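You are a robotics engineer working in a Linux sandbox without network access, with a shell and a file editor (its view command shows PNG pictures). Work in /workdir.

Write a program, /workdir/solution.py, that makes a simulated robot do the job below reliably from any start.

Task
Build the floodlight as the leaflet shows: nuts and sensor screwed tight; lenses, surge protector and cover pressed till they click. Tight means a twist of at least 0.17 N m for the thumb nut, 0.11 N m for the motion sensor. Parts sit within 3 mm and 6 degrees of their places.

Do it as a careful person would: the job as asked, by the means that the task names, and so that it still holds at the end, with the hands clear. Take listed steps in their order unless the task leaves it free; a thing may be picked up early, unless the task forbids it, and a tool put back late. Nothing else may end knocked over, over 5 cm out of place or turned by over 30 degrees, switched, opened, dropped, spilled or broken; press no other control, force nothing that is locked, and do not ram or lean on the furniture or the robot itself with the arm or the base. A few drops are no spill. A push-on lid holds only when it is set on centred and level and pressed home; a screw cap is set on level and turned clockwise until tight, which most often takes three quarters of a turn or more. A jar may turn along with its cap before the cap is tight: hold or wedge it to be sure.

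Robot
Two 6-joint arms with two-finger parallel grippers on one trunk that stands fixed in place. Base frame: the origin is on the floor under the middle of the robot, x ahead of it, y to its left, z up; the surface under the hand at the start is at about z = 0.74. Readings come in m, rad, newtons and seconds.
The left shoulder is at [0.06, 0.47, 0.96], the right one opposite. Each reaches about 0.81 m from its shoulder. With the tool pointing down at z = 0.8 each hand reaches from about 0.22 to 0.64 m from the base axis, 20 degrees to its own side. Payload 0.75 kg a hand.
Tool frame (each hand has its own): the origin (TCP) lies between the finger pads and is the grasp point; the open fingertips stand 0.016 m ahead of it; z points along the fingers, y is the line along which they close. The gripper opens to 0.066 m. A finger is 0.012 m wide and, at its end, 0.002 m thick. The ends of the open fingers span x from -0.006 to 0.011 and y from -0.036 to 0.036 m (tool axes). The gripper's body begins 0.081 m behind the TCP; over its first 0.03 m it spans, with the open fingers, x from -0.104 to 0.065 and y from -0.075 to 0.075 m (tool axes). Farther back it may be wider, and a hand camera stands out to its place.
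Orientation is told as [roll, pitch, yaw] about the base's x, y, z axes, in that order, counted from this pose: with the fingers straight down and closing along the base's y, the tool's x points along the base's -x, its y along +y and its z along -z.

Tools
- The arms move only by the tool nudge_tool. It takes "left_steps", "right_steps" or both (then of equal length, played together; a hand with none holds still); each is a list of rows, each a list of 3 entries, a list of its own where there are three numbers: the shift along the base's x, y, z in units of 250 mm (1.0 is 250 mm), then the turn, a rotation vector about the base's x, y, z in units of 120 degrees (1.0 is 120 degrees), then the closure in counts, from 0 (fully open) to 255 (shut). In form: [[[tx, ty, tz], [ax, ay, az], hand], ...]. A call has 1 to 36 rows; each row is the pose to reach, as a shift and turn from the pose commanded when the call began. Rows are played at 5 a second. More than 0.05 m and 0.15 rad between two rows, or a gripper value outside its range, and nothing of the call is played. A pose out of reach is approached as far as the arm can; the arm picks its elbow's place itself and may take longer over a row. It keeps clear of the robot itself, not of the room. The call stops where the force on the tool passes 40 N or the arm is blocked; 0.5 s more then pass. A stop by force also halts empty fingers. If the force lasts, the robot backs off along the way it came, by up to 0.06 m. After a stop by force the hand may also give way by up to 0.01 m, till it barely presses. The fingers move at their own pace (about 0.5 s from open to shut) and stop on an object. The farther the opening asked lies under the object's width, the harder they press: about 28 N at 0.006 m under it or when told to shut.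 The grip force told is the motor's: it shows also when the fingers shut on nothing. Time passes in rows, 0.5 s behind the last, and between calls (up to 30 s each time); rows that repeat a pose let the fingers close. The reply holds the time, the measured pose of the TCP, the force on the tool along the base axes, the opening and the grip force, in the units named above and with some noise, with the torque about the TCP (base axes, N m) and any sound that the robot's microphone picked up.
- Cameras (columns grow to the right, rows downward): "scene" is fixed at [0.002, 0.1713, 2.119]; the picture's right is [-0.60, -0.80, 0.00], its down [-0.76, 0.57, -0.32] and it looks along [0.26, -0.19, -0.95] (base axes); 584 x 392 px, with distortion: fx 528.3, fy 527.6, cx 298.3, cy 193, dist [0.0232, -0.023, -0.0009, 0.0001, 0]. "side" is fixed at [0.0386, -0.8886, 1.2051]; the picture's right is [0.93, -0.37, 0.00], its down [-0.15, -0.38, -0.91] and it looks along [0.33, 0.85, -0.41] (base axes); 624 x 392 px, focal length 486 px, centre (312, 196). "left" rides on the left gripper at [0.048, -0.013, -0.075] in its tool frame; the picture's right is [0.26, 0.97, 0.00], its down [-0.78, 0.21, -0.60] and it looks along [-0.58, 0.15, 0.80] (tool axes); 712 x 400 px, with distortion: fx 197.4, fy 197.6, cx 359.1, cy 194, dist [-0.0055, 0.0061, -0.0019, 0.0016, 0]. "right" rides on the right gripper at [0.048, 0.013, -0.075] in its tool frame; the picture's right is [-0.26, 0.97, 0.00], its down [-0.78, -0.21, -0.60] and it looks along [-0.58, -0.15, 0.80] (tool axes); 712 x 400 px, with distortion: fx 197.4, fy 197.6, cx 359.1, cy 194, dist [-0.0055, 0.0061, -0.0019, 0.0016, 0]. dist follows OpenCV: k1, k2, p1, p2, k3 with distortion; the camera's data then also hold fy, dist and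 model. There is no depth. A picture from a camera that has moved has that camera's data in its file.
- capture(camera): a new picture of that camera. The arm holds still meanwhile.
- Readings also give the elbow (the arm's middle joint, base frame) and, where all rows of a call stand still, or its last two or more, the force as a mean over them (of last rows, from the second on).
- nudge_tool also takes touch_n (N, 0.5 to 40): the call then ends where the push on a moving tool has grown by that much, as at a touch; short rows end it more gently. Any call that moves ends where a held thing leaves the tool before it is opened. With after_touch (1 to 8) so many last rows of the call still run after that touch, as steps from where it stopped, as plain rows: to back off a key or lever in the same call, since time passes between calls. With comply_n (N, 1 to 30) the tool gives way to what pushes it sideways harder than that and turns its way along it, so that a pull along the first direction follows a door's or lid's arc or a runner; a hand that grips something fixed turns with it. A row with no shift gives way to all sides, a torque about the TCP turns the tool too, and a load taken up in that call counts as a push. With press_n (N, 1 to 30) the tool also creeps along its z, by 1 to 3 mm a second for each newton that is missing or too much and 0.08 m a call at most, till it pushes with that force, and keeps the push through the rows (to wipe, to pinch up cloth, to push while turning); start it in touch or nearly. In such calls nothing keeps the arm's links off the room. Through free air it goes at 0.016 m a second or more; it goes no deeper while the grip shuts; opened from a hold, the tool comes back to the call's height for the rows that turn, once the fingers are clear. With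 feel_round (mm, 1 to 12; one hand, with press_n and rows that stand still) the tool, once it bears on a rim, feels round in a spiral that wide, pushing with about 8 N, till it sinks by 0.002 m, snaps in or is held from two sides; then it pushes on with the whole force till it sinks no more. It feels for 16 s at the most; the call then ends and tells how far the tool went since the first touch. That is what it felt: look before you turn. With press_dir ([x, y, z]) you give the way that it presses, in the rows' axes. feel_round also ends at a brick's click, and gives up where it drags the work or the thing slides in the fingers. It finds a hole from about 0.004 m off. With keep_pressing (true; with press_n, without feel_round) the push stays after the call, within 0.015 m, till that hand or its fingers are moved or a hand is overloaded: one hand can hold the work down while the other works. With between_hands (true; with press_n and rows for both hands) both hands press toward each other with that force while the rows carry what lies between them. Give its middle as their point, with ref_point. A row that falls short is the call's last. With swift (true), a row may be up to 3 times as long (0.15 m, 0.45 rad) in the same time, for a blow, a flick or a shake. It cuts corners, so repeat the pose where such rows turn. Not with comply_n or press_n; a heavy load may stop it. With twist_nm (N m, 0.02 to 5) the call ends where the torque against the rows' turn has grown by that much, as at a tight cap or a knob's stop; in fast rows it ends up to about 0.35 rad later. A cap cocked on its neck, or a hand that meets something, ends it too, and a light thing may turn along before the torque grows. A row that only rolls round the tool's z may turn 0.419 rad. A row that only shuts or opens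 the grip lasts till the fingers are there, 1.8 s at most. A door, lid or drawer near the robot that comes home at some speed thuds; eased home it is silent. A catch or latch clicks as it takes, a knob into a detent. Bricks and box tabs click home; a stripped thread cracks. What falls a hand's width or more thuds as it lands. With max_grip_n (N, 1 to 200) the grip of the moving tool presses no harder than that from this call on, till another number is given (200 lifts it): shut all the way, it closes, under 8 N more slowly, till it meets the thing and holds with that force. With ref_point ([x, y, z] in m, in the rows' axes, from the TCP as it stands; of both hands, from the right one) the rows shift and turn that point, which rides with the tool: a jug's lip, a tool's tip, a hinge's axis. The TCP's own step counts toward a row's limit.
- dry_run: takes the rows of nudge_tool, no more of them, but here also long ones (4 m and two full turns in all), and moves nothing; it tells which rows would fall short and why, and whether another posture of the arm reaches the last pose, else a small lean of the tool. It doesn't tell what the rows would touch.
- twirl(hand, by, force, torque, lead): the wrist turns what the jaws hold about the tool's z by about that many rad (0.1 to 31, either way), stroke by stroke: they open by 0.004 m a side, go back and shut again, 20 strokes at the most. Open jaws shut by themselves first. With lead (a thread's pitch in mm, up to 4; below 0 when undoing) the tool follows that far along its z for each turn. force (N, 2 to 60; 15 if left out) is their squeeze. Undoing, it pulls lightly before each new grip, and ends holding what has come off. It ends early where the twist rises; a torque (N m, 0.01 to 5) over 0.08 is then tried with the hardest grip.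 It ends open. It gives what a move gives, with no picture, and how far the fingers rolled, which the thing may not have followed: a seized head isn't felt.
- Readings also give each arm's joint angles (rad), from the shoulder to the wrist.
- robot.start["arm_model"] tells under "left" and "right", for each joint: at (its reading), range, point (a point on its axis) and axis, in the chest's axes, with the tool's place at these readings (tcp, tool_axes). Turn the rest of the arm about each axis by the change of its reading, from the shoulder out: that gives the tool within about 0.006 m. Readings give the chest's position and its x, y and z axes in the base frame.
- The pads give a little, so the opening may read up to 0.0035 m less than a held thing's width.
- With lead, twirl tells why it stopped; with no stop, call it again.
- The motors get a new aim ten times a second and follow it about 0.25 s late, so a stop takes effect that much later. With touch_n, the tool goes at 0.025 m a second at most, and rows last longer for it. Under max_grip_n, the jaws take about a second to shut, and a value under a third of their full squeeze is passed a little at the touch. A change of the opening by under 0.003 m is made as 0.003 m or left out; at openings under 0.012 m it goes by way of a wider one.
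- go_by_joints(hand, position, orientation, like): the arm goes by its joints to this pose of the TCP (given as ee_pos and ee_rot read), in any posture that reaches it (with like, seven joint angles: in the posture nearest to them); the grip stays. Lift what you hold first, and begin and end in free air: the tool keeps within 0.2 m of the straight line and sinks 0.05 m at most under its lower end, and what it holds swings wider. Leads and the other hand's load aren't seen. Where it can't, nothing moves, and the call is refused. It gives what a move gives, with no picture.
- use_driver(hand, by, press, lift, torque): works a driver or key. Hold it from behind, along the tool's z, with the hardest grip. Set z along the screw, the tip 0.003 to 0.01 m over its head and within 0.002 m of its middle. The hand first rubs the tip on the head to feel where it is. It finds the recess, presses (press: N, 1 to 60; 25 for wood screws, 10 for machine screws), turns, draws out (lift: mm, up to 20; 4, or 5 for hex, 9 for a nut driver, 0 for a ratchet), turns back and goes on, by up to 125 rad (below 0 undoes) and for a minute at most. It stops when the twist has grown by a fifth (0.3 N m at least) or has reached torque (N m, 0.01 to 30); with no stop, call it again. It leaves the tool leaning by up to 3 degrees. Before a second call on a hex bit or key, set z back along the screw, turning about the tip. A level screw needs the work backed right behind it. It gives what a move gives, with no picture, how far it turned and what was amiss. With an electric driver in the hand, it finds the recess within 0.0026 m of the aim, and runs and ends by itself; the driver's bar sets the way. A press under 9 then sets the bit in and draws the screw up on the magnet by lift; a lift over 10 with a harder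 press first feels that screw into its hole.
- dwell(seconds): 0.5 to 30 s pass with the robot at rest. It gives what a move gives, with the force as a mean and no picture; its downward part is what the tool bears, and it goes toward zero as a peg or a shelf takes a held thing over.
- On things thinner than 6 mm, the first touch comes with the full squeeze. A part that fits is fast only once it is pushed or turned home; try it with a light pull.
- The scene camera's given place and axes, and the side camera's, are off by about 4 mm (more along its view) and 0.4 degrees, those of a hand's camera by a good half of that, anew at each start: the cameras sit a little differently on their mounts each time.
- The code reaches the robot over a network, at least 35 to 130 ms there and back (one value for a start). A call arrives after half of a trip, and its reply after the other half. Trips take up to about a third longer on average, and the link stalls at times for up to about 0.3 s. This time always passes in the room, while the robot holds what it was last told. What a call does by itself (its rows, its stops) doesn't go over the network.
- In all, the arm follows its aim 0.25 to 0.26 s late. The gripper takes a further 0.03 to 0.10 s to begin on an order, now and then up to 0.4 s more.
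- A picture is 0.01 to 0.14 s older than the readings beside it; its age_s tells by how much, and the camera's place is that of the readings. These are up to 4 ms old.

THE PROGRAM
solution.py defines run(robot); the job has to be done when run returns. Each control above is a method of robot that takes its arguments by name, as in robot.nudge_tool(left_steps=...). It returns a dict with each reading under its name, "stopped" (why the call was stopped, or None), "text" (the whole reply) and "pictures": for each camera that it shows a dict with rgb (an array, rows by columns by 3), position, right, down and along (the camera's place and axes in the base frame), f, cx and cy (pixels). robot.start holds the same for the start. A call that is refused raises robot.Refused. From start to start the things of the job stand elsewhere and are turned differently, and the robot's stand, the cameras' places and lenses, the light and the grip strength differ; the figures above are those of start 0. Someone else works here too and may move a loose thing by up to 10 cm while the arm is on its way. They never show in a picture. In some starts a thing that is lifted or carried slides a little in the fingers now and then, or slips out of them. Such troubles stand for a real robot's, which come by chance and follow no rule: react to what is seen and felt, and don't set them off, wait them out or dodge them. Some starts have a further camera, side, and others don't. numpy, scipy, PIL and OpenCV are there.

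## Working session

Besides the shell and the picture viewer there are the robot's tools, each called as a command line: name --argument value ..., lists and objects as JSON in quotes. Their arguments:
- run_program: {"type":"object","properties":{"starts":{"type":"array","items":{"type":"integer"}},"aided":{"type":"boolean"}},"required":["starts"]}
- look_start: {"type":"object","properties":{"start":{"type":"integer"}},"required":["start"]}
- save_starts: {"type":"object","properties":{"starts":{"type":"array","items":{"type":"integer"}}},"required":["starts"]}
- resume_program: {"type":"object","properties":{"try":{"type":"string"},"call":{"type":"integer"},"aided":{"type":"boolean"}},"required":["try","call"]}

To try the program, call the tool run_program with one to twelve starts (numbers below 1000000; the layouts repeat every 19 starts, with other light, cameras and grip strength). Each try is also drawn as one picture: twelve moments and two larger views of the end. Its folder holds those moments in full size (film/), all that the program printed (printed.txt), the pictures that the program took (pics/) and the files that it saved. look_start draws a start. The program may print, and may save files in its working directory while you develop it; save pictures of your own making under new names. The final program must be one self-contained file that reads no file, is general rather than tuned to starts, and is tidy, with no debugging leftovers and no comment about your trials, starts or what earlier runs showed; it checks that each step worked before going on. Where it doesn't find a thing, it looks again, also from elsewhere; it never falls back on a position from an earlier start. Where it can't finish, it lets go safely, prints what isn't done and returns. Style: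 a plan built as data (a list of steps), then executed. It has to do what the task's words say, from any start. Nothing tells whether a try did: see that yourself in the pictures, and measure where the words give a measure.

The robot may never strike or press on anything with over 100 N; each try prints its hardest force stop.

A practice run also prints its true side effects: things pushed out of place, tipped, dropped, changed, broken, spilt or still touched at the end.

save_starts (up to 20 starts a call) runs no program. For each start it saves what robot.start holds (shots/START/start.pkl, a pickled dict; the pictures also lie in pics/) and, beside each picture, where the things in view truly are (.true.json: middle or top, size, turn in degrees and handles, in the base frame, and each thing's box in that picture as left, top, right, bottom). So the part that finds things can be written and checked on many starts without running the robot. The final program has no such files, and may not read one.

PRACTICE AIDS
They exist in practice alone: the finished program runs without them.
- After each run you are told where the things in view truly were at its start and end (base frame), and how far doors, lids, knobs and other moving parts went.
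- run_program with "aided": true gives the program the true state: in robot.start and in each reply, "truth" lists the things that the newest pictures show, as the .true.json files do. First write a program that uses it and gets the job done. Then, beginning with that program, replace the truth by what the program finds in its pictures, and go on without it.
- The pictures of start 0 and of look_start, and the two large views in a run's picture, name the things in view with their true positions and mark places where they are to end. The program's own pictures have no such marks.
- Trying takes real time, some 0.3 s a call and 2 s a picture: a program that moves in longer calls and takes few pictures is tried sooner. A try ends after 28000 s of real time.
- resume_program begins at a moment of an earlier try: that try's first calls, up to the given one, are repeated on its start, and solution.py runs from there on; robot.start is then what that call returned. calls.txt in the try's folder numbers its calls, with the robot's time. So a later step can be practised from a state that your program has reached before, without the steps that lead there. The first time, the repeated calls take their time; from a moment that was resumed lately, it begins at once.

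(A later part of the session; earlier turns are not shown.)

run_program --starts '[200,208,211,112,113,114,115,116,117,118,119,124]' --aided true

```text
start 200: the program ran to its end; ended at 563 s after 362 calls; force stops 0; side effects: none; picture: runs/039_start200/film.png
truly, at the start (base frame, m): diode board middle [0.392, 0.152, 0.757], turned 0.0 degrees; lens plate middle [0.392, 0.228, 0.759], turned 0.0 degrees; lamp driver middle [0.387, -0.337, 0.751], turned -96.0 degrees; thumb nut middle [0.49, 0.095, 0.746], turned 151.0 degrees; thumb nut middle [0.244, 0.033, 0.746], turned -37.0 degrees; frosted lens middle [0.542, -0.094, 0.749], turned -22.0 degrees; frosted lens middle [0.233, -0.07, 0.749], turned 133.0 degrees; frosted lens middle [0.257, -0.145, 0.749], turned -25.0 degrees; frosted lens middle [0.504, -0.294, 0.749], turned 20.0 degrees; frosted lens middle [0.229, -0.211, 0.749], turned -152.0 degrees; surge protector middle [0.261, -0.491, 0.752], turned 148.0 degrees; gear cover middle [0.475, -0.485, 0.755], turned 111.0 degrees; motion sensor middle [0.511, -0.37, 0.755], turned -165.0 degrees; floodlight body middle [0.422, -0.101, 0.766], turned -90.0 degrees; leaflet middle [0.703, -0.132, 0.873], turned -98.0 degrees
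truly, at the end (base frame, m): diode board middle [0.3, -0.017, 0.741], turned -90.0 degrees; lens plate middle [0.392, 0.228, 0.759], turned 0.0 degrees; lamp driver middle [0.387, -0.337, 0.751], turned -96.0 degrees; thumb nut middle [0.49, 0.095, 0.746], turned 151.0 degrees; thumb nut middle [0.244, 0.033, 0.746], turned -37.0 degrees; frosted lens middle [0.542, -0.094, 0.749], turned -22.0 degrees; frosted lens middle [0.233, -0.07, 0.749], turned 133.0 degrees; frosted lens middle [0.257, -0.145, 0.749], turned -25.0 degrees; frosted lens middle [0.504, -0.294, 0.749], turned 20.0 degrees; frosted lens middle [0.229, -0.211, 0.749], turned -152.0 degrees; surge protector middle [0.261, -0.491, 0.752], turned 148.0 degrees; gear cover middle [0.475, -0.485, 0.755], turned 111.0 degrees; motion sensor middle [0.511, -0.37, 0.755], turned -165.0 degrees; open polybag middle [0.412, 0.86, 0.779]
Trouble: the diode board isn't in the fingers
Trouble: the diode board isn't in the fingers
Trouble: the diode board isn't in the fingers
Trouble: the diode board isn't in the fingers
Trouble: the diode board isn't in the fingers
Trouble: the diode board isn't in the fingers
Trouble: the diode board isn't in the fingers
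Trouble: the diode board isn't in the fingers
Trouble: the diode board isn't in the fingers
Trouble: the diode board isn't in the fingers
Trouble: the diode board isn't in the fingers
Trouble: the diode board isn't in the fingers
Trouble: the diode board isn't in the fingers
Trouble: the diode board isn't in the fingers
Trouble: the diode board isn't in the fingers
Trouble: the diode board isn't in the fingers
Not done: diode board, lens plate, thumb nut, thumb nut, lens, lens, lens, lens, lens, surge protector, lamp driver, gear cover, motion sensor
calls 362 clock 563.1

start 208: the program ran to its end; ended at 1156 s after 807 calls; force stops 0; side effects: none; picture: runs/039_start208/film.png
truly, at the start (base frame, m): diode board middle [0.392, 0.352, 0.757], turned 0.0 degrees; lens plate middle [0.392, 0.428, 0.759], turned 0.0 degrees; lamp driver middle [0.385, -0.189, 0.751], turned 97.0 degrees; thumb nut middle [0.568, 0.111, 0.746], turned 148.0 degrees; thumb nut middle [0.236, 0.254, 0.746], turned 103.0 degrees; frosted lens middle [0.273, 0.009, 0.749], turned 125.0 degrees; frosted lens middle [0.567, -0.044, 0.749], turned -71.0 degrees; frosted lens middle [0.239, -0.093, 0.749], turned 176.0 degrees; frosted lens middle [0.267, -0.159, 0.749], turned 151.0 degrees; frosted lens middle [0.554, -0.099, 0.749], turned -93.0 degrees; surge protector middle [0.419, -0.257, 0.752], turned -115.0 degrees; gear cover middle [0.534, -0.155, 0.755], turned -176.0 degrees; motion sensor middle [0.402, -0.33, 0.755], turned 41.0 degrees; floodlight body middle [0.422, 0.099, 0.766], turned -90.0 degrees
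truly, at the end (base frame, m): diode board middle [0.384, 0.093, 0.774], turned -91.0 degrees; lens plate middle [0.384, 0.093, 0.779], turned -91.0 degrees; lamp driver middle [0.46, 0.159, 0.774], turned 89.0 degrees; thumb nut middle [0.382, 0.004, 0.788], turned 92.0 degrees; thumb nut middle [0.385, 0.18, 0.788], turned -162.0 degrees; frosted lens middle [0.385, 0.153, 0.785], turned 95.0 degrees; frosted lens middle [0.385, 0.123, 0.785], turned -26.0 degrees; frosted lens middle [0.384, 0.093, 0.785], turned -110.0 degrees; frosted lens middle [0.384, 0.033, 0.785], turned -164.0 degrees; frosted lens middle [0.384, 0.063, 0.785], turned -94.0 degrees; surge protector middle [0.459, 0.097, 0.775], turned -91.0 degrees; gear cover middle [0.459, 0.14, 0.778], turned -91.0 degrees; motion sensor middle [0.458, 0.019, 0.786], turned 84.0 degrees
The floodlight is built.
calls 807 clock 1156.4

start 211: the program ran to its end; ended at 1071 s after 758 calls; force stops 0; side effects: none; picture: runs/039_start211/film.png
truly, at the start (base frame, m): diode board middle [0.395, 0.357, 0.757], turned 0.0 degrees; lens plate middle [0.392, 0.428, 0.759], turned 0.0 degrees; lamp driver middle [0.435, -0.123, 0.751], turned -19.0 degrees; thumb nut middle [0.274, -0.043, 0.746], turned -2.0 degrees; thumb nut middle [0.225, -0.084, 0.746], turned -168.0 degrees; frosted lens middle [0.524, -0.135, 0.749], turned 159.0 degrees; frosted lens middle [0.266, 0.074, 0.749], turned -7.0 degrees; frosted lens middle [0.239, 0.133, 0.749], turned -146.0 degrees; frosted lens middle [0.274, -0.153, 0.749], turned -96.0 degrees; frosted lens middle [0.407, -0.189, 0.749], turned -26.0 degrees; surge protector middle [0.383, -0.298, 0.752], turned 173.0 degrees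; gear cover middle [0.608, -0.235, 0.755], turned -95.0 degrees; motion sensor middle [0.35, -0.174, 0.755], turned -38.0 degrees; floodlight body middle [0.422, 0.099, 0.766], turned -90.0 degrees; leaflet middle [0.703, 0.143, 0.873], turned -95.0 degrees
truly, at the end (base frame, m): diode board middle [0.384, 0.09, 0.774], turned -89.0 degrees; lens plate middle [0.383, 0.091, 0.779], turned -90.0 degrees; lamp driver middle [0.457, 0.159, 0.774], turned 91.0 degrees; thumb nut middle [0.382, 0.178, 0.788], turned -8.0 degrees; thumb nut middle [0.384, 0.002, 0.788], turned 72.0 degrees; frosted lens middle [0.383, 0.091, 0.785], turned -170.0 degrees; frosted lens middle [0.383, 0.121, 0.785], turned -6.0 degrees; frosted lens middle [0.383, 0.151, 0.785], turned -71.0 degrees; frosted lens middle [0.383, 0.061, 0.785], turned -66.0 degrees; frosted lens middle [0.383, 0.031, 0.785], turned 50.0 degrees; surge protector middle [0.458, 0.097, 0.775], turned -89.0 degrees; gear cover middle [0.457, 0.14, 0.778], turned -90.0 degrees; motion sensor middle [0.459, 0.019, 0.786], turned -8.0 degrees
The floodlight is built.
calls 758 clock 1070.8

start 112: the program ran to its end; ended at 1096 s after 778 calls; force stops 0; side effects: none; picture: runs/039_start112/film.png
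truly, at the start (base frame, m): diode board middle [0.392, 0.252, 0.757], turned 0.0 degrees; lens plate middle [0.395, 0.32, 0.759], turned -5.0 degrees; lamp driver middle [0.474, -0.37, 0.751], turned -28.0 degrees; thumb nut middle [0.266, 0.179, 0.746], turned 75.0 degrees; thumb nut middle [0.287, -0.225, 0.746], turned -115.0 degrees; frosted lens middle [0.571, -0.189, 0.749], turned 47.0 degrees; frosted lens middle [0.242, 0.05, 0.749], turned -93.0 degrees; frosted lens middle [0.312, -0.04, 0.749], turned 60.0 degrees; frosted lens middle [0.286, -0.346, 0.749], turned 70.0 degrees; frosted lens middle [0.609, -0.239, 0.749], turned -2.0 degrees; surge protector middle [0.241, -0.08, 0.752], turned 53.0 degrees; gear cover middle [0.437, -0.252, 0.755], turned 79.0 degrees; motion sensor middle [0.348, -0.221, 0.755], turned -78.0 degrees; floodlight body middle [0.422, -0.001, 0.766], turned -90.0 degrees; leaflet middle [0.7, 0.056, 0.873], turned -88.0 degrees
truly, at the end (base frame, m): diode board middle [0.383, -0.011, 0.774], turned 89.0 degrees; lens plate middle [0.383, -0.01, 0.779], turned -90.0 degrees; lamp driver middle [0.458, 0.057, 0.774], turned 90.0 degrees; thumb nut middle [0.383, 0.078, 0.788], turned 55.0 degrees; thumb nut middle [0.382, -0.098, 0.788], turned -134.0 degrees; frosted lens middle [0.383, -0.01, 0.785], turned 62.0 degrees; frosted lens middle [0.383, 0.05, 0.785], turned -17.0 degrees; frosted lens middle [0.383, 0.02, 0.785], turned 61.0 degrees; frosted lens middle [0.383, -0.07, 0.785], turned 130.0 degrees; frosted lens middle [0.383, -0.04, 0.785], turned 59.0 degrees; surge protector middle [0.457, -0.004, 0.775], turned 1.0 degrees; gear cover middle [0.458, 0.038, 0.778], turned 90.0 degrees; motion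 sensor middle [0.457, -0.082, 0.786], turned -72.0 degrees
Trouble: the left arm has stopped in row 7 (left hand): the held thing left the tool; the commanded pose is now the measured one
Trouble: the diode board isn't where it was seen
Trouble: the left arm has stopped in row 12 (left hand): the held thing left the tool; the commanded pose is now the measured one
The floodlight is built.
calls 778 clock 1095.7

start 113: the program ran to its end; ended at 1095 s after 767 calls; force stops 0; side effects: none; picture: runs/039_start113/film.png
truly, at the start (base frame, m): diode board middle [0.392, 0.352, 0.757], turned 0.0 degrees; lens plate middle [0.392, 0.428, 0.759], turned 0.0 degrees; lamp driver middle [0.385, -0.189, 0.751], turned 97.0 degrees; thumb nut middle [0.568, 0.111, 0.746], turned 148.0 degrees; thumb nut middle [0.236, 0.254, 0.746], turned 103.0 degrees; frosted lens middle [0.273, 0.009, 0.749], turned 125.0 degrees; frosted lens middle [0.567, -0.044, 0.749], turned -71.0 degrees; frosted lens middle [0.239, -0.093, 0.749], turned 176.0 degrees; frosted lens middle [0.267, -0.159, 0.749], turned 151.0 degrees; frosted lens middle [0.554, -0.099, 0.749], turned -93.0 degrees; surge protector middle [0.419, -0.257, 0.752], turned -115.0 degrees; gear cover middle [0.534, -0.155, 0.755], turned -176.0 degrees; motion sensor middle [0.402, -0.33, 0.755], turned 41.0 degrees; floodlight body middle [0.422, 0.099, 0.766], turned -90.0 degrees; leaflet middle [0.726, 0.124, 0.873], turned -82.0 degrees
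truly, at the end (base frame, m): diode board middle [0.38, 0.094, 0.774], turned -91.0 degrees; lens plate middle [0.381, 0.094, 0.779], turned -91.0 degrees; lamp driver middle [0.457, 0.16, 0.774], turned 89.0 degrees; thumb nut middle [0.379, 0.005, 0.788], turned 96.0 degrees; thumb nut middle [0.382, 0.181, 0.788], turned -156.0 degrees; frosted lens middle [0.382, 0.154, 0.785], turned 95.0 degrees; frosted lens middle [0.382, 0.124, 0.785], turned -27.0 degrees; frosted lens middle [0.381, 0.094, 0.785], turned -111.0 degrees; frosted lens middle [0.38, 0.034, 0.785], turned -165.0 degrees; frosted lens middle [0.381, 0.064, 0.785], turned -110.0 degrees; surge protector middle [0.456, 0.098, 0.775], turned -91.0 degrees; gear cover middle [0.456, 0.14, 0.778], turned -91.0 degrees; motion sensor middle [0.454, 0.02, 0.786], turned 100.0 degrees
The floodlight is built.
calls 767 clock 1095.3

start 114: the program ran to its end; ended at 1095 s after 725 calls; force stops 0; side effects: none; picture: runs/039_start114/film.png
truly, at the start (base frame, m): diode board middle [0.392, 0.252, 0.757], turned 0.0 degrees; lens plate middle [0.392, 0.328, 0.759], turned 0.0 degrees; lamp driver middle [0.348, -0.447, 0.751], turned 45.0 degrees; thumb nut middle [0.241, 0.001, 0.746], turned -111.0 degrees; thumb nut middle [0.553, 0.067, 0.746], turned -136.0 degrees; frosted lens middle [0.288, 0.159, 0.749], turned 27.0 degrees; frosted lens middle [0.382, -0.37, 0.749], turned 159.0 degrees; frosted lens middle [0.253, -0.408, 0.749], turned 67.0 degrees; frosted lens middle [0.257, -0.066, 0.749], turned 4.0 degrees; frosted lens middle [0.431, -0.465, 0.749], turned -112.0 degrees; surge protector middle [0.591, -0.383, 0.752], turned -111.0 degrees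; gear cover middle [0.347, -0.283, 0.755], turned 158.0 degrees; motion sensor middle [0.638, -0.2, 0.755], turned 79.0 degrees; floodlight body middle [0.422, -0.001, 0.766], turned -90.0 degrees
truly, at the end (base frame, m): diode board middle [0.386, -0.011, 0.774], turned -91.0 degrees; lens plate middle [0.385, -0.011, 0.779], turned -91.0 degrees; lamp driver middle [0.46, 0.056, 0.774], turned 89.0 degrees; thumb nut middle [0.383, -0.099, 0.788], turned 108.0 degrees; thumb nut middle [0.386, 0.077, 0.788], turned -37.0 degrees; frosted lens middle [0.386, 0.049, 0.785], turned -6.0 degrees; frosted lens middle [0.385, -0.011, 0.785], turned -140.0 degrees; frosted lens middle [0.385, -0.041, 0.785], turned 127.0 degrees; frosted lens middle [0.386, 0.019, 0.785], turned -12.0 degrees; frosted lens middle [0.385, -0.071, 0.785], turned -24.0 degrees; surge protector middle [0.46, -0.006, 0.775], turned -1.0 degrees; gear cover middle [0.46, 0.036, 0.778], turned -91.0 degrees; motion sensor middle [0.459, -0.084, 0.786], turned 140.0 degrees
Trouble: the thumb nut isn't where it was seen
The floodlight is built.
calls 725 clock 1095.3

start 115: the program ran to its end; ended at 1047 s after 741 calls; force stops 0; side effects: none; picture: runs/039_start115/film.png
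truly, at the start (base frame, m): diode board middle [0.392, 0.352, 0.757], turned 0.0 degrees; lens plate middle [0.392, 0.428, 0.759], turned 0.0 degrees; lamp driver middle [0.456, -0.37, 0.751], turned 161.0 degrees; thumb nut middle [0.571, 0.079, 0.746], turned -22.0 degrees; thumb nut middle [0.26, 0.1, 0.746], turned 97.0 degrees; frosted lens middle [0.343, -0.116, 0.749], turned -175.0 degrees; frosted lens middle [0.383, -0.274, 0.749], turned -174.0 degrees; frosted lens middle [0.292, -0.111, 0.749], turned 100.0 degrees; frosted lens middle [0.263, 0.047, 0.749], turned -90.0 degrees; frosted lens middle [0.614, -0.136, 0.749], turned 103.0 degrees; surge protector middle [0.383, -0.381, 0.752], turned -43.0 degrees; gear cover middle [0.476, -0.184, 0.755], turned -113.0 degrees; motion sensor middle [0.234, -0.08, 0.755], turned 114.0 degrees; floodlight body middle [0.422, 0.099, 0.766], turned -90.0 degrees
truly, at the end (base frame, m): diode board middle [0.383, 0.089, 0.774], turned -91.0 degrees; lens plate middle [0.383, 0.09, 0.779], turned -91.0 degrees; lamp driver middle [0.459, 0.157, 0.774], turned -90.0 degrees; thumb nut middle [0.383, 0.002, 0.788], turned -55.0 degrees; thumb nut middle [0.384, 0.178, 0.788], turned 61.0 degrees; frosted lens middle [0.383, 0.09, 0.785], turned -131.0 degrees; frosted lens middle [0.383, 0.03, 0.785], turned -114.0 degrees; frosted lens middle [0.384, 0.12, 0.785], turned 114.0 degrees; frosted lens middle [0.384, 0.15, 0.785], turned -134.0 degrees; frosted lens middle [0.383, 0.06, 0.785], turned 163.0 degrees; surge protector middle [0.458, 0.095, 0.775], turned 0.0 degrees; gear cover middle [0.459, 0.138, 0.778], turned -90.0 degrees; motion sensor middle [0.458, 0.017, 0.786], turned -135.0 degrees
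The floodlight is built.
calls 741 clock 1047.4

start 116: the program ran to its end; ended at 1131 s after 771 calls; force stops 0; side effects: none; picture: runs/039_start116/film.png
truly, at the start (base frame, m): diode board middle [0.395, 0.357, 0.757], turned 0.0 degrees; lens plate middle [0.392, 0.428, 0.759], turned 0.0 degrees; lamp driver middle [0.435, -0.123, 0.751], turned -19.0 degrees; thumb nut middle [0.274, -0.043, 0.746], turned -2.0 degrees; thumb nut middle [0.225, -0.084, 0.746], turned -168.0 degrees; frosted lens middle [0.524, -0.135, 0.749], turned 159.0 degrees; frosted lens middle [0.266, 0.074, 0.749], turned -7.0 degrees; frosted lens middle [0.239, 0.133, 0.749], turned -146.0 degrees; frosted lens middle [0.274, -0.153, 0.749], turned -96.0 degrees; frosted lens middle [0.407, -0.189, 0.749], turned -26.0 degrees; surge protector middle [0.383, -0.298, 0.752], turned 173.0 degrees; gear cover middle [0.608, -0.235, 0.755], turned -95.0 degrees; motion sensor middle [0.35, -0.174, 0.755], turned -38.0 degrees; floodlight body middle [0.422, 0.099, 0.766], turned -90.0 degrees
truly, at the end (base frame, m): diode board middle [0.379, 0.089, 0.774], turned -89.0 degrees; lens plate middle [0.379, 0.088, 0.779], turned -89.0 degrees; lamp driver middle [0.453, 0.157, 0.774], turned 91.0 degrees; thumb nut middle [0.377, 0.176, 0.788], turned 9.0 degrees; thumb nut middle [0.379, 0.0, 0.788], turned 72.0 degrees; frosted lens middle [0.379, 0.088, 0.785], turned -156.0 degrees; frosted lens middle [0.379, 0.118, 0.785], turned -6.0 degrees; frosted lens middle [0.378, 0.148, 0.785], turned -71.0 degrees; frosted lens middle [0.379, 0.058, 0.785], turned -68.0 degrees; frosted lens middle [0.38, 0.028, 0.785], turned 19.0 degrees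; surge protector middle [0.453, 0.095, 0.775], turned -89.0 degrees; gear cover middle [0.453, 0.138, 0.778], turned -89.0 degrees; motion sensor middle [0.454, 0.017, 0.786], turned -4.0 degrees
Trouble: the gear cover hasn't clicked home
The floodlight is built.
calls 771 clock 1130.6

start 117: the program ran to its end; ended at 983 s after 687 calls; force stops 0; side effects: none; picture: runs/039_start117/film.png
truly, at the start (base frame, m): diode board middle [0.392, 0.252, 0.757], turned 0.0 degrees; lens plate middle [0.392, 0.328, 0.759], turned 0.0 degrees; lamp driver middle [0.423, -0.269, 0.751], turned -42.0 degrees; thumb nut middle [0.254, 0.113, 0.746], turned -46.0 degrees; thumb nut middle [0.237, 0.004, 0.746], turned 136.0 degrees; frosted lens middle [0.309, 0.085, 0.749], turned 141.0 degrees; frosted lens middle [0.29, 0.024, 0.749], turned -33.0 degrees; frosted lens middle [0.244, -0.069, 0.749], turned -103.0 degrees; frosted lens middle [0.303, -0.239, 0.749], turned 100.0 degrees; frosted lens middle [0.313, -0.427, 0.749], turned -40.0 degrees; surge protector middle [0.298, -0.366, 0.752], turned 135.0 degrees; gear cover middle [0.602, -0.333, 0.755], turned 70.0 degrees; motion sensor middle [0.619, -0.183, 0.755], turned 61.0 degrees; floodlight body middle [0.422, -0.001, 0.766], turned -90.0 degrees
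truly, at the end (base frame, m): diode board middle [0.38, -0.012, 0.774], turned -91.0 degrees; lens plate middle [0.38, -0.011, 0.779], turned -91.0 degrees; lamp driver middle [0.457, 0.054, 0.774], turned 89.0 degrees; thumb nut middle [0.383, 0.077, 0.788], turned -85.0 degrees; thumb nut middle [0.377, -0.099, 0.788], turned -7.0 degrees; frosted lens middle [0.381, 0.049, 0.785], turned 110.0 degrees; frosted lens middle [0.381, 0.019, 0.785], turned -34.0 degrees; frosted lens middle [0.38, -0.011, 0.785], turned 167.0 degrees; frosted lens middle [0.379, -0.041, 0.785], turned 129.0 degrees; frosted lens middle [0.379, -0.071, 0.785], turned 34.0 degrees; surge protector middle [0.455, -0.008, 0.775], turned -91.0 degrees; gear cover middle [0.456, 0.035, 0.778], turned 88.0 degrees; motion sensor middle [0.453, -0.086, 0.786], turned 107.0 degrees
The floodlight is built.
calls 687 clock 982.7

start 118: the program ran to its end; ended at 1022 s after 678 calls; force stops 0; side effects: none; picture: runs/039_start118/film.png
truly, at the start (base frame, m): diode board middle [0.392, 0.352, 0.757], turned 0.0 degrees; lens plate middle [0.389, 0.415, 0.759], turned 0.0 degrees; lamp driver middle [0.34, -0.334, 0.751], turned 167.0 degrees; thumb nut middle [0.268, 0.205, 0.746], turned -18.0 degrees; thumb nut middle [0.463, 0.297, 0.746], turned 33.0 degrees; frosted lens middle [0.565, 0.114, 0.749], turned 130.0 degrees; frosted lens middle [0.285, -0.033, 0.749], turned 59.0 degrees; frosted lens middle [0.272, -0.375, 0.749], turned 100.0 degrees; frosted lens middle [0.277, 0.104, 0.749], turned 61.0 degrees; frosted lens middle [0.226, 0.111, 0.749], turned -19.0 degrees; surge protector middle [0.228, -0.029, 0.752], turned -15.0 degrees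; gear cover middle [0.43, -0.177, 0.755], turned -87.0 degrees; motion sensor middle [0.414, -0.323, 0.755], turned -106.0 degrees; floodlight body middle [0.422, 0.099, 0.766], turned -90.0 degrees; leaflet middle [0.735, 0.144, 0.873], turned -87.0 degrees
truly, at the end (base frame, m): diode board middle [0.385, 0.092, 0.774], turned -91.0 degrees; lens plate middle [0.385, 0.09, 0.779], turned -91.0 degrees; lamp driver middle [0.461, 0.158, 0.774], turned -90.0 degrees; thumb nut middle [0.385, 0.003, 0.788], turned -50.0 degrees; thumb nut middle [0.386, 0.179, 0.788], turned 13.0 degrees; frosted lens middle [0.387, 0.15, 0.785], turned 70.0 degrees; frosted lens middle [0.385, 0.06, 0.785], turned 73.0 degrees; frosted lens middle [0.384, 0.03, 0.785], turned 114.0 degrees; frosted lens middle [0.385, 0.09, 0.785], turned 60.0 degrees; frosted lens middle [0.386, 0.12, 0.785], turned 100.0 degrees; surge protector middle [0.461, 0.096, 0.775], turned -91.0 degrees; gear cover middle [0.461, 0.139, 0.778], turned -90.0 degrees; motion sensor middle [0.46, 0.018, 0.786], turned -31.0 degrees
The floodlight is built.
calls 678 clock 1021.5

start 119: the program ran to its end; ended at 1074 s after 731 calls; force stops 0; side effects: none; picture: runs/039_start119/film.png
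truly, at the start (base frame, m): diode board middle [0.392, 0.302, 0.757], turned 0.0 degrees; lens plate middle [0.392, 0.378, 0.759], turned 0.0 degrees; lamp driver middle [0.433, -0.215, 0.751], turned 5.0 degrees; thumb nut middle [0.254, 0.284, 0.746], turned -168.0 degrees; thumb nut middle [0.297, -0.192, 0.746], turned 12.0 degrees; frosted lens middle [0.292, -0.012, 0.749], turned 48.0 degrees; frosted lens middle [0.348, -0.231, 0.749], turned -67.0 degrees; frosted lens middle [0.241, -0.092, 0.749], turned 168.0 degrees; frosted lens middle [0.519, -0.25, 0.749], turned -64.0 degrees; frosted lens middle [0.419, -0.13, 0.749], turned 0.0 degrees; surge protector middle [0.506, -0.307, 0.752], turned 105.0 degrees; gear cover middle [0.392, -0.346, 0.755], turned -77.0 degrees; motion sensor middle [0.262, -0.329, 0.755], turned -133.0 degrees; floodlight body middle [0.422, 0.049, 0.766], turned -90.0 degrees; leaflet middle [0.689, 0.148, 0.873], turned -102.0 degrees
truly, at the end (base frame, m): diode board middle [0.383, 0.04, 0.774], turned -90.0 degrees; lens plate middle [0.383, 0.04, 0.779], turned -90.0 degrees; lamp driver middle [0.457, 0.109, 0.774], turned 90.0 degrees; thumb nut middle [0.382, 0.129, 0.788], turned 173.0 degrees; thumb nut middle [0.383, -0.047, 0.788], turned 6.0 degrees; frosted lens middle [0.382, 0.1, 0.785], turned 19.0 degrees; frosted lens middle [0.383, 0.01, 0.785], turned -36.0 degrees; frosted lens middle [0.383, 0.07, 0.785], turned -116.0 degrees; frosted lens middle [0.383, -0.02, 0.785], turned -4.0 degrees; frosted lens middle [0.383, 0.04, 0.785], turned 19.0 degrees; surge protector middle [0.458, 0.047, 0.775], turned 90.0 degrees; gear cover middle [0.457, 0.09, 0.778], turned -90.0 degrees; motion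 sensor middle [0.458, -0.031, 0.786], turned 161.0 degrees
Trouble: the lens hasn't clicked home
Trouble: the lens isn't where it was seen
The floodlight is built.
calls 731 clock 1073.6

start 124: the program ran to its end; ended at 574 s after 378 calls; force stops 0; side effects: none; picture: runs/039_start124/film.png
truly, at the start (base frame, m): diode board middle [0.392, 0.152, 0.757], turned 0.0 degrees; lens plate middle [0.392, 0.228, 0.759], turned 0.0 degrees; lamp driver middle [0.387, -0.337, 0.751], turned -96.0 degrees; thumb nut middle [0.49, 0.095, 0.746], turned 151.0 degrees; thumb nut middle [0.244, 0.033, 0.746], turned -37.0 degrees; frosted lens middle [0.542, -0.094, 0.749], turned -22.0 degrees; frosted lens middle [0.233, -0.07, 0.749], turned 133.0 degrees; frosted lens middle [0.257, -0.145, 0.749], turned -25.0 degrees; frosted lens middle [0.504, -0.294, 0.749], turned 20.0 degrees; frosted lens middle [0.229, -0.211, 0.749], turned -152.0 degrees; surge protector middle [0.261, -0.491, 0.752], turned 148.0 degrees; gear cover middle [0.475, -0.485, 0.755], turned 111.0 degrees; motion sensor middle [0.511, -0.37, 0.755], turned -165.0 degrees; floodlight body middle [0.422, -0.101, 0.766], turned -90.0 degrees; leaflet middle [0.703, -0.132, 0.873], turned -98.0 degrees
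truly, at the end (base frame, m): diode board middle [0.297, -0.015, 0.741], turned -90.0 degrees; lens plate middle [0.392, 0.228, 0.759], turned 0.0 degrees; lamp driver middle [0.387, -0.337, 0.751], turned -96.0 degrees; thumb nut middle [0.49, 0.095, 0.746], turned 151.0 degrees; thumb nut middle [0.244, 0.033, 0.746], turned -37.0 degrees; frosted lens middle [0.542, -0.094, 0.749], turned -22.0 degrees; frosted lens middle [0.233, -0.07, 0.749], turned 133.0 degrees; frosted lens middle [0.257, -0.145, 0.749], turned -25.0 degrees; frosted lens middle [0.504, -0.294, 0.749], turned 20.0 degrees; frosted lens middle [0.229, -0.211, 0.749], turned -152.0 degrees; surge protector middle [0.261, -0.491, 0.752], turned 148.0 degrees; gear cover middle [0.475, -0.485, 0.755], turned 111.0 degrees; motion sensor middle [0.511, -0.37, 0.755], turned -165.0 degrees; open polybag middle [0.412, 0.86, 0.779]
Trouble: the diode board isn't in the fingers
Trouble: the diode board isn't in the fingers
Trouble: the diode board isn't in the fingers
Trouble: the diode board isn't in the fingers
Trouble: the diode board isn't in the fingers
Trouble: the diode board isn't in the fingers
Trouble: the diode board isn't in the fingers
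Trouble: the diode board isn't in the fingers
Trouble: the diode board isn't in the fingers
Trouble: the diode board isn't in the fingers
Trouble: the diode board isn't in the fingers
Trouble: the diode board isn't in the fingers
Trouble: the diode board isn't in the fingers
Trouble: the diode board isn't in the fingers
Trouble: the diode board isn't in the fingers
Trouble: the diode board isn't in the fingers
Not done: diode board, lens plate, thumb nut, thumb nut, lens, lens, lens, lens, lens, surge protector, lamp driver, gear cover, motion sensor
calls 378 clock 573.7
```

```bash
cd /workdir; ./lg 039_start124 0 1 XXXX | head -90 | cut -c1-220
```

```text
 29 56.8 STEP 0 diode board
 30 62.0 mv l [295. 601. 1013.] miss [-4.7 1.3 3.5 0.4 -0.8 0.2] e [-12 -1 15 1 -3 -10]
 32 62.8 fit body 0.57 [-0.2 0.4 0. -0. -0. -0. ]
 32 62.8 SURVEY 13 of 13 [] body [428.9 -120. -0. ] []
 32 62.8 PICK diode board [400. 144. 756.] tilt 0 left lean 0 yaw -0.00 cost 1.07
 33 69.7 mv l [376. 141. 868.] miss [0.7 -2.8 -0.4 -0.1 -0.1 -0.3] e [2 11 8 0 -1 -3]
 34 69.7 fit board/0 0.99 [0.8 -0.1 -0.1 0.1 -0. -0.1]
 34 69.7 found 0.99 [399.9 143.2 755.9] slant 0 true [-1.1 -1.2 0.1 0. 0. ]
 35 71.6 mv l [399. 143. 785.] miss [-0.6 -0.4 0.7 -0.1 -0.1 0.1] e [3 2 19 0 -2 4]
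 36 71.6 fit board/0 0.98 [0.5 0.1 -0.7 0.2 0. -0. ]
 36 71.6 found 0.98 [400. 142.7 755.2] slant 0 true [-1.2 -0.7 0.8 0. 0. ]
 37 73.0 mv l [398. 144. 770.] miss [-1.6 1. -1.5 0.5 0.4 0.2] e [0 9 6 -1 9 5]
 38 73.8 st [0.5 -1.3 -0.4 -0.2] e [0 4 8 2 -3 -1] F [-2 2 4]
 39 74.6 st [-0.5 0.4 -0.6 -0.4] e [0 14 7 1 3 -6] F [-7 7 1]
 40 75.4 st 0 [0.1 -0.1 0.1 -0. ] e [0 14 7 1 4 -6] F [-7 6 2]
 41 76.8 open (0,) 43.00 32.50
 41 76.8 PUT [300. -24. 740.] tilt 0
 42 82.6 mv l [301. -24. 766.] miss [0.9 0.1 -0.3 0.1 0.1 0.1] e [-2 8 -1 1 3 0]
 43 83.6 st 1 [0.2 1.2 12.9 0.1] e [-1 3 8 0 -4 0] F [0 2 5] z 5.9 true [0.7 -0.2 -5.9 0. -90. ]
 44 84.4 st 1 [0.3 1. 12.9 0.3] e [-1 -6 7 -2 5 6] F [-4 7 12] z 5.9 true [0.6 -0.1 -5.9 0. -89. ]
 45 85.2 st 4 [0.3 1. 12.9 0.3] e [-1 -13 4 -2 6 6] F [-4 6 17] z 5.9 true [0.6 -0.1 -5.9 0. -89. ]
 45 85.2 LEFT 11.97
 46 86.4 st 0 [0. -0. -0. -0.] e [-1 15 7 -2 -2 6] F [-2 5 1]
 47 87.7 open (51.0,) 51.00 0.10
 48 89.5 mv l [299. -24. 801.] miss [0.2 -0.1 -2.3 0.3 0.2 -0.3] e [-2 42 6 0 8 -5]
 48 89.5 PICK diode board [300. -23. 740.] tilt 0 right lean 0 yaw 90.00 cost 25.59
 49 95.2 mv l [298. 599. 1013.] miss [-2.2 -0.9 2.8 0.4 -0.8 0.2] e [0 3 13 1 -5 2]
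 51 100.0 mv r [300. -46. 852.] miss [0.1 1.7 0. -0.1 -0. 0.1] e [0 10 6 -1 5 1]
 52 100.0 fit board/0 0.98 [0.4 -0.4 -0.6 0.1 0. 0.4]
 52 100.0 found 0.98 [300.7 -23.4 739.4] slant 0 true [0.2 0.4 0.6 0. -90. ]
 53 101.9 mv r [301. -24. 767.] miss [0.5 -0.6 -0.1 -0. -0.1 0.1] e [-2 4 18 -1 -1 -1]
 54 101.9 fit board/0 0.98 [0.3 0.5 -0.3 0.1 -0. -0. ]
 54 101.9 found 0.98 [301. -22.9 739.1] slant 0 true [-0.1 -0.1 0.9 0. -90. ]
 55 102.9 mv r [301. -23. 766.] miss [0.5 0.4 -0.7 0. -0.2 0.1] e [0 7 15 -3 -2 0]
 56 103.7 st [0.7 0.3 -1.1 0.1] e [0 11 7 -4 4 -1] F [-6 -14 2]
 57 104.5 st 0 [0.3 0.6 0.4 -0. ] e [0 14 5 -3 9 -2] F [-7 -12 2]
 58 105.5 st 1 [1.7 2.7 8.3 0.1] e [0 2 3 -3 3 -2] F [-2 -5 7]
 59 106.2 st 1 [2. 2.8 8.3 -0.1] e [0 -7 3 -5 12 3] F [-7 -12 14]
 59 106.2 LEFT 9.77
 60 107.3 st 0 [-0.6 -0.6 0.3 0. ] e [1 15 1 -5 11 4] F [-3 -6 2]
 61 109.0 open (0,) 0.00 25.90
 61 109.0 TROUBLE the diode board isn't in the fingers
 62 109.7 st 0 [-0. -0. -0. -0.] e [0 14 1 3 3 -3] F [-3 -4 1]
 63 111.1 open (8.0,) 8.00 0.00
 64 112.9 mv r [303. -19. 800.] miss [0.4 0.3 -2.8 -0.4 0. 0.1] e [0 43 6 -3 6 0]
 65 117.5 mv r [296. -597. 1011.] miss [-3.9 2.6 1.3 -0.5 -0.5 -0. ] e [6 -2 20 -3 -3 5]
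 67 118.3 fit body 0.57 [-0.2 0.3 0. -0. -0. -0. ]
 67 118.3 SURVEY 13 of 13 [] body [428.9 -120. -0. ] []
 67 118.3 PICK diode board [302. -23. 740.] tilt 0 right lean 0 yaw 90.00 cost 26.23
 68 126.1 mv r [301. -47. 852.] miss [-0.9 0.8 0.1 -0. -0.2 -0.3] e [2 5 16 -4 -1 11]
 69 126.1 fit board/0 0.99 [-0.7 -0.8 -0.5 0.1 0. 0.4]
 69 126.1 found 0.99 [300.8 -23.3 739.5] slant 0 true [0.1 0.3 0.5 0. -89. ]
 70 129.3 mv r [299. -24. 767.] miss [-1.3 -0.6 -0.2 -0. -0. 0.1] e [1 2 23 -1 -4 1]
 71 129.3 fit board/0 0.98 [0. 0.3 -0.3 0.1 -0. -0. ]
 71 129.3 found 0.98 [300.9 -23. 739.1] slant 0 true [0. 0. 0.9 0. -89. ]
 72 130.3 mv r [300. -23. 766.] miss [-1.2 -0.3 -0.1 -0. -0. 0.1] e [2 3 21 -1 -2 1]
 73 131.1 st [-0.7 0.6 0.6 0.1] e [2 8 11 3 8 -3] F [-6 -12 4]
 74 131.9 st [0.4 1.1 0.7 -0.1] e [1 13 12 3 3 -2] F [-4 -10 2]
 75 132.7 st [0.5 1.2 0.7 -0.1] e [1 14 11 4 -1 -1] F [-5 -10 2]
 76 133.5 st [0.9 0.6 1. -0. ] e [2 14 9 0 0 1] F [-6 -12 1]
 77 134.4 st [0.9 0.7 1.1 -0. ] e [2 15 9 -2 -2 2] F [-3 -6 1]
 78 135.2 st [0.1 1.2 1.1 0.2] e [1 14 9 3 -7 -5] F [-2 -3 0]
 79 136.0 st [-0.4 -0.3 1. -0. ] e [1 15 7 4 -1 -5] F [-4 -9 2]
 80 136.8 st 0 [0. -0.1 0.2 -0. ] e [1 15 7 4 0 -5] F [-6 -12 1]
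 81 137.8 st 1 [-0.6 -0.8 8.7 0.1] e [1 5 5 3 1 -6] F [-2 -3 6]
 82 138.6 st 1 [-0.2 -0.3 8.5 -0.5] e [1 -7 7 4 8 3] F [-3 -4 16]
 83 139.4 st 4 [-0.2 -0.3 8.4 -0.7] e [2 -11 1 1 11 10] F [-8 -16 18]
 83 139.4 LEFT 6.76
 84 140.4 st 0 [-0.2 -0.2 0.2 0.4] e [3 13 5 -3 4 6] F [-6 -12 2]
 85 142.0 open (0,) 0.00 25.20
 85 142.0 TROUBLE the diode board isn't in the fingers
 86 142.8 st 0 [0. -0.1 -0. -0. ] e [3 13 6 -3 0 2] F [1 3 2]
 87 144.2 open (8.0,) 8.00 0.10
 88 145.9 mv r [302. -23. 801.] miss [0. 0.5 -2.1 -0.1 0.1 0. ] e [0 39 11 1 1 -1]
 89 150.5 mv r [295. -596. 1010.] miss [-5.2 4.4 -0.1 -0.6 -0.6 -0. ] e [11 -9 31 -4 -9 10]
 91 151.3 fit body 0.57 [-0.2 0.4 0. -0. -0. -0. ]
 91 151.3 SURVEY 13 of 13 [] body [428.9 -120. -0. ] []
 91 151.3 PICK diode board [302. -23. 740.] tilt 0 right lean 4 yaw 90.00 cost 27.95
 92 158.8 mv r [301. -46. 848.] miss [-0.7 2. -2.7 0.2 -0.1 -0.4] e [2 11 15 -1 -9 11]
 93 158.8 fit board/0 0.98 [-0.6 -0.8 -0.7 0. 0. 0.4]
 93 158.8 found 0.98 [300.9 -23.3 739.3] slant 0 true [0. 0.3 0.7 0. -89. ]
 94 162.1 mv r [301. -24. 767.] miss [0.4 0.4 -0.6 -0.2 0.1 -0.1] e [-1 10 8 -2 7 3]
 95 162.1 fit board/0 0.99 [0.1 0.2 -0.4 0.1 -0. -0. ]
 95 162.1 found 0.99 [301. -23.1 738.9] slant 0 true [-0.1 0.1 1.1 0. -89. ]
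 96 163.1 mv r [301. -23. 767.] miss [0.5 0.6 -0.4 -0.1 0.1 -0.1] e [0 10 8 -1 6 2]
 97 163.9 st [1.5 3. 1.1 -0.1] e [0 5 5 -1 -2 4] F [1 1 3]
 98 164.7 st [1.2 2.7 0.6 -0.1] e [1 13 8 0 -15 5] F [2 4 0]
 99 165.5 st [-0.9 -1. 0.5 0.1] e [1 13 8 0 -5 2] F [-2 -5 1]
 100 166.2 st [-1.2 -1.6 0.5 0.1] e [1 13 8 2 2 0] F [-1 -1 2]
 101 167.0 st [-0.2 -0.6 0.2 0.2] e [1 14 8 1 2 -3] F [0 -2 1]
```

```bash
cd /workdir && for d in runs/0{27,29,31,37,39}_*; do n=$(grep -c "PICK diode" $d/log.txt); s=${d##*start}; if [ $n -gt 1 ]; then echo "$d layout $((s%19)) picks $n"; awk '/STEP 0 /{p=1} /STEP 1 /{exit} p' $d/log.txt | grep -E "PICK|PUT" | head -4 | sed 's/  */ /g' | cut -c1-150; fi; done
```

```text
runs/031_start80 layout 4 picks 2
 28 59.6 PICK diode board [396. 352. 756.] tilt 0 left lean 0 yaw -0.00 cost 0.21
 44 81.5 PICK diode board [392. 336. 756.] tilt 0 left lean 0 yaw -5.63 cost 0.89
runs/031_start83 layout 7 picks 3
 28 62.1 PICK diode board [392. 260. 756.] tilt 0 left lean 4 yaw -0.00 cost 3.04
 43 85.9 PICK diode board [393. 178. 742.] tilt 3 left lean 5 yaw -11.25 cost 29.22
 63 114.0 PICK diode board [393. 182. 742.] tilt 3 left lean 16 yaw 168.75 cost 58.20
runs/037_start105 layout 10 picks 3
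 32 69.5 PICK diode board [396. 152. 756.] tilt 0 left lean 30 yaw -0.00 cost 7.07
 54 99.7 PICK diode board [393. 124. 753.] tilt 20 right lean 28 yaw -5.63 cost 17.69
 56 108.7 PICK diode board [391. 121. 755.] tilt 0 left lean 30 yaw -4.41 cost 8.96
runs/039_start112 layout 17 picks 5
 32 63.8 PICK diode board [388. 264. 756.] tilt 0 left lean 4 yaw -0.00 cost 1.33
 51 88.9 PICK diode board [383. 210. 744.] tilt 11 left lean 12 yaw -0.00 cost 42.47
 61 106.6 PICK diode board [412. 194. 740.] tilt 0 left lean 8 yaw -0.00 cost 31.47
 83 138.3 PICK diode board [387. 156. 758.] tilt 14 left lean 17 yaw -22.50 cost 24.56
runs/039_start124 layout 10 picks 17
 32 62.8 PICK diode board [400. 144. 756.] tilt 0 left lean 0 yaw -0.00 cost 1.07
 41 76.8 PUT [300. -24. 740.] tilt 0
 48 89.5 PICK diode board [300. -23. 740.] tilt 0 right lean 0 yaw 90.00 cost 25.59
 67 118.3 PICK diode board [302. -23. 740.] tilt 0 right lean 0 yaw 90.00 cost 26.23
runs/039_start200 layout 10 picks 17
 32 62.6 PICK diode board [400. 160. 756.] tilt 0 left lean 0 yaw -0.00 cost 1.06
 40 76.5 PUT [300. -12. 740.] tilt 0
 47 89.1 PICK diode board [300. -12. 740.] tilt 0 right lean 0 yaw 90.00 cost 25.56
 68 119.9 PICK diode board [299. -14. 740.] tilt 0 right lean 0 yaw 90.00 cost 26.59
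```

```bash
cd /workdir && cat dev/pic.py | head -30; python3 dev/pic.py 039_start124 52 54 raw=1 w=1 s=2; for d in runs/029_start67 runs/031_start86 runs/037_start105 runs/024_start10; do echo $d; awk '/STEP 0 /{p=1} /STEP 2 /{exit} p' $d/log.txt | grep -E "PICK|PUT|LEFT|TROUBLE" | sed 's/  */ /g' | cut -c1-150; done; cat dev/p1.py dev/st.py
```

```text
"""pic.py RUN n n n ... : pictures of these calls with the fits drawn (crop round the fit with c=SIZE)"""
import sys; sys.path.insert(0,'/workdir/dev')
from lib import *
K={k.name.split()[-1]:k for k in(BOARD,PLATE,NUT,LENS,SURGE,DRIVER,COVER,SENSOR)}
opt=dict(a.split('=') for a in sys.argv[1:] if '=' in a); ims=[]
for a in sys.argv[1:]:
    if '=' in a: continue
    if '_' in a: L=pickle.load(open(f'/workdir/runs/{a}/log.pkl','rb')); continue
    n=int(a); c=[l for l in L if l['kind']=='call' and l['n']==n][0]; cam,p=list(c['o']['pictures'].items())[0]; v=View(p)
    F=[l for l in L if l['kind']=='fit' and l['n']==n]; items=[]
    for f in F:
        v.pose=f['cam']
        if cam!='scene': v.foreground=[(finger_shape(f['opening']),f['tool'])]
        if f['shape']!='body': k,i=f['shape'].split('/'); items.append((K[k].looks[int(i)],f['pose']))
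    size=int(opt.get('c',0)); crop=(*v.project(items[-1][1][:3,3]),size,size*.75) if size and items else None
    im=draw(v,[] if 'raw' in opt else items,sc=float(opt.get('s',420/size if size else 1)),crop=crop); cv2.putText(im,a,(4,16),0,.6,(255,0,255),2); ims.append(im)
w=int(opt.get('w',3)); H=max(i.shape[0] for i in ims); W=max(i.shape[1] for i in ims)
out=np.zeros((H*-(-len(ims)//w),W*min(w,len(ims)),3),np.uint8)
for i,im in enumerate(ims): out[i//w*H:i//w*H+im.shape[0],i%w*W:i%w*W+im.shape[1]]=im
cv2.imwrite('/workdir/v/a.png',out)
runs/029_start67
 28 65.2 PICK diode board [396. 156. 756.] left lean -30.00 yaw -0.00 cost 7.10
 51 100.2 LEFT 0.61
 57 111.2 PICK lens plate [400. 236. 756.] left lean 0.00 yaw -0.00 cost 0.64
 65 124.7 PUT [300. -12. 740.]
 70 133.4 LEFT 7.71
 73 138.1 PICK lens plate [301. -12. 740.] right lean 0.00 yaw 90.00 cost 1.09
 87 158.6 LEFT 6.87
 99 172.0 LEFT 1.06
runs/031_start86
 28 60.1 PICK diode board [392. 148. 756.] tilt 0 left lean 30 yaw -0.00 cost 7.10
 51 91.2 LEFT 1.23
 57 101.4 PICK lens plate [392. 228. 756.] tilt 0 left lean 0 yaw -0.00 cost 0.64
 68 118.3 PUT [264. 180. 740.] tilt 0
 74 127.2 LEFT 8.23
 77 131.5 PICK lens plate [265. 181. 740.] tilt 0 right lean 30 yaw 90.00 cost 13.57
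 85 147.2 LEFT 1.84
 94 159.9 LEFT 17.00
 106 171.5 LEFT 1.21
runs/037_start105
 32 69.5 PICK diode board [396. 152. 756.] tilt 0 left lean 30 yaw -0.00 cost 7.07
 48 91.2 TROUBLE the left arm has stopped in row 6 (left hand): the held thing left the tool; the commanded pose is now the measured one
 54 99.7 PICK diode board [393. 124. 753.] tilt 20 right lean 28 yaw -5.63 cost 17.69
 56 108.7 PICK diode board [391. 121. 755.] tilt 0 left lean 30 yaw -4.41 cost 8.96
 80 148.2 LEFT 2.38
 87 158.7 PICK lens plate [396. 228. 756.] tilt 0 left lean 0 yaw -0.00 cost 0.65
 95 172.1 PUT [288. -12. 740.] tilt 0
 100 180.6 LEFT 7.35
 103 184.6 PICK lens plate [287. -12. 740.] tilt 0 right lean 0 yaw 90.00 cost 1.06
 117 204.8 LEFT 1.09
 134 222.4 LEFT 0.90
runs/024_start10
 28 63.2 PICK diode board [392. 156. 756.] left lean 0.00 yaw -0.00 cost 1.07
 36 77.1 PUT [288. 0. 740.]
 43 88.1 PICK diode board [287. 1. 740.] right lean 0.00 yaw 90.00 cost 1.17
 54 105.7 TROUBLE the diode board isn't in the fingers
 58 113.6 PICK diode board [284. 0. 756.] right lean 0.00 yaw 90.00 cost 1.14
 84 149.5 PICK lens plate [392. 232. 756.] left lean 0.00 yaw -0.00 cost 0.65
 94 164.2 PUT [288. 0. 740.]
 102 176.0 PICK lens plate [288. 1. 740.] right lean 0.00 yaw 90.00 cost 1.17
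"""plans on saved starts (scene picture after parking from run 024)"""
from lib import *
import time
class R: pass
for d in sorted(glob.glob('/workdir/runs/%s_*'%sys.argv[1])):
    L=pickle.load(open(d+'/log.pkl','rb')); r=R(); r.start=L[0]['o']; j=Job(r); t=j.table
    v=View([l for l in L if l['kind']=='call' and 'scene' in l['o']['pictures']][0]['o']['pictures']['scene']); t0=time.time()
    t.find_fixtures(Chart(v)); t.find_parts(Chart(v),.76,2); out=[d.split('_')[-1],len(t.loose),'%.0fs'%(time.time()-t0),'z',[int(x.pose[2,3]-TABLE) for x in t.loose if x.pose[2,3]>TABLE+.5 or slant(x.pose)>.001]]; t0=time.time()
    for s in PLAN:
        th=min((x for x in t.loose if x.kind is s.kind),key=lambda x:x.pose[1,3]); w=s.kind.name.split()[-1][:3]+':'
        for _ in range(3):
            a,b,last=j.planner.leg(th,s,True); t.loose=[x for x in t.loose if x is not th]; w+='%s%d(%d,%d)'%(a.arm.name[0],round(slant(a.frame@a.hold@FINGERS_DOWN)/DEG),a.cost,b.cost)
            if last: break
            th=Thing(s.kind,b.frame)
        out.append(w); t.done.append(s)
    print(*out,'%.0fs'%(time.time()-t0))
"""rebuild a Job as of a logged call"""
from lib import *
class R: pass
def job_at(run,n):
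    L=pickle.load(open(f'/workdir/runs/{run}/log.pkl','rb')); r=R(); r.start=L[0]['o']; j=Job(r); t=j.table
    l=[l for l in L if l['kind']=='state' and l['n']<n][-1]; S=l['state']
    for a,s in zip(j.arms,S['arms']): vars(a).update(s)
    t.body=Thing(BODY,S['body']); t.mat=Thing(MAT,S['mat']); t.leaflet=S['leaflet'] is not None and Thing(LEAFLET,S['leaflet']) or None; t.rack=Thing(RACK,S['rack'])
    for i in S['done']: t.build_in(PLAN[i],PLAN[i].kind.looks[0])
    j.step=PLAN[l['step']]
    sc=[c for c in L if c['kind']=='call' and 'scene' in c['o']['pictures'] and l['n']<c['n']<=n]
    return j,[View(c['o']['pictures']['scene']) for c in sc],L
def survey(j,views):
    j.close_ups=lambda:iter(())
    for v in views:
        j.overview=lambda:v; th=j.survey(j.step.kind)
    return th
```

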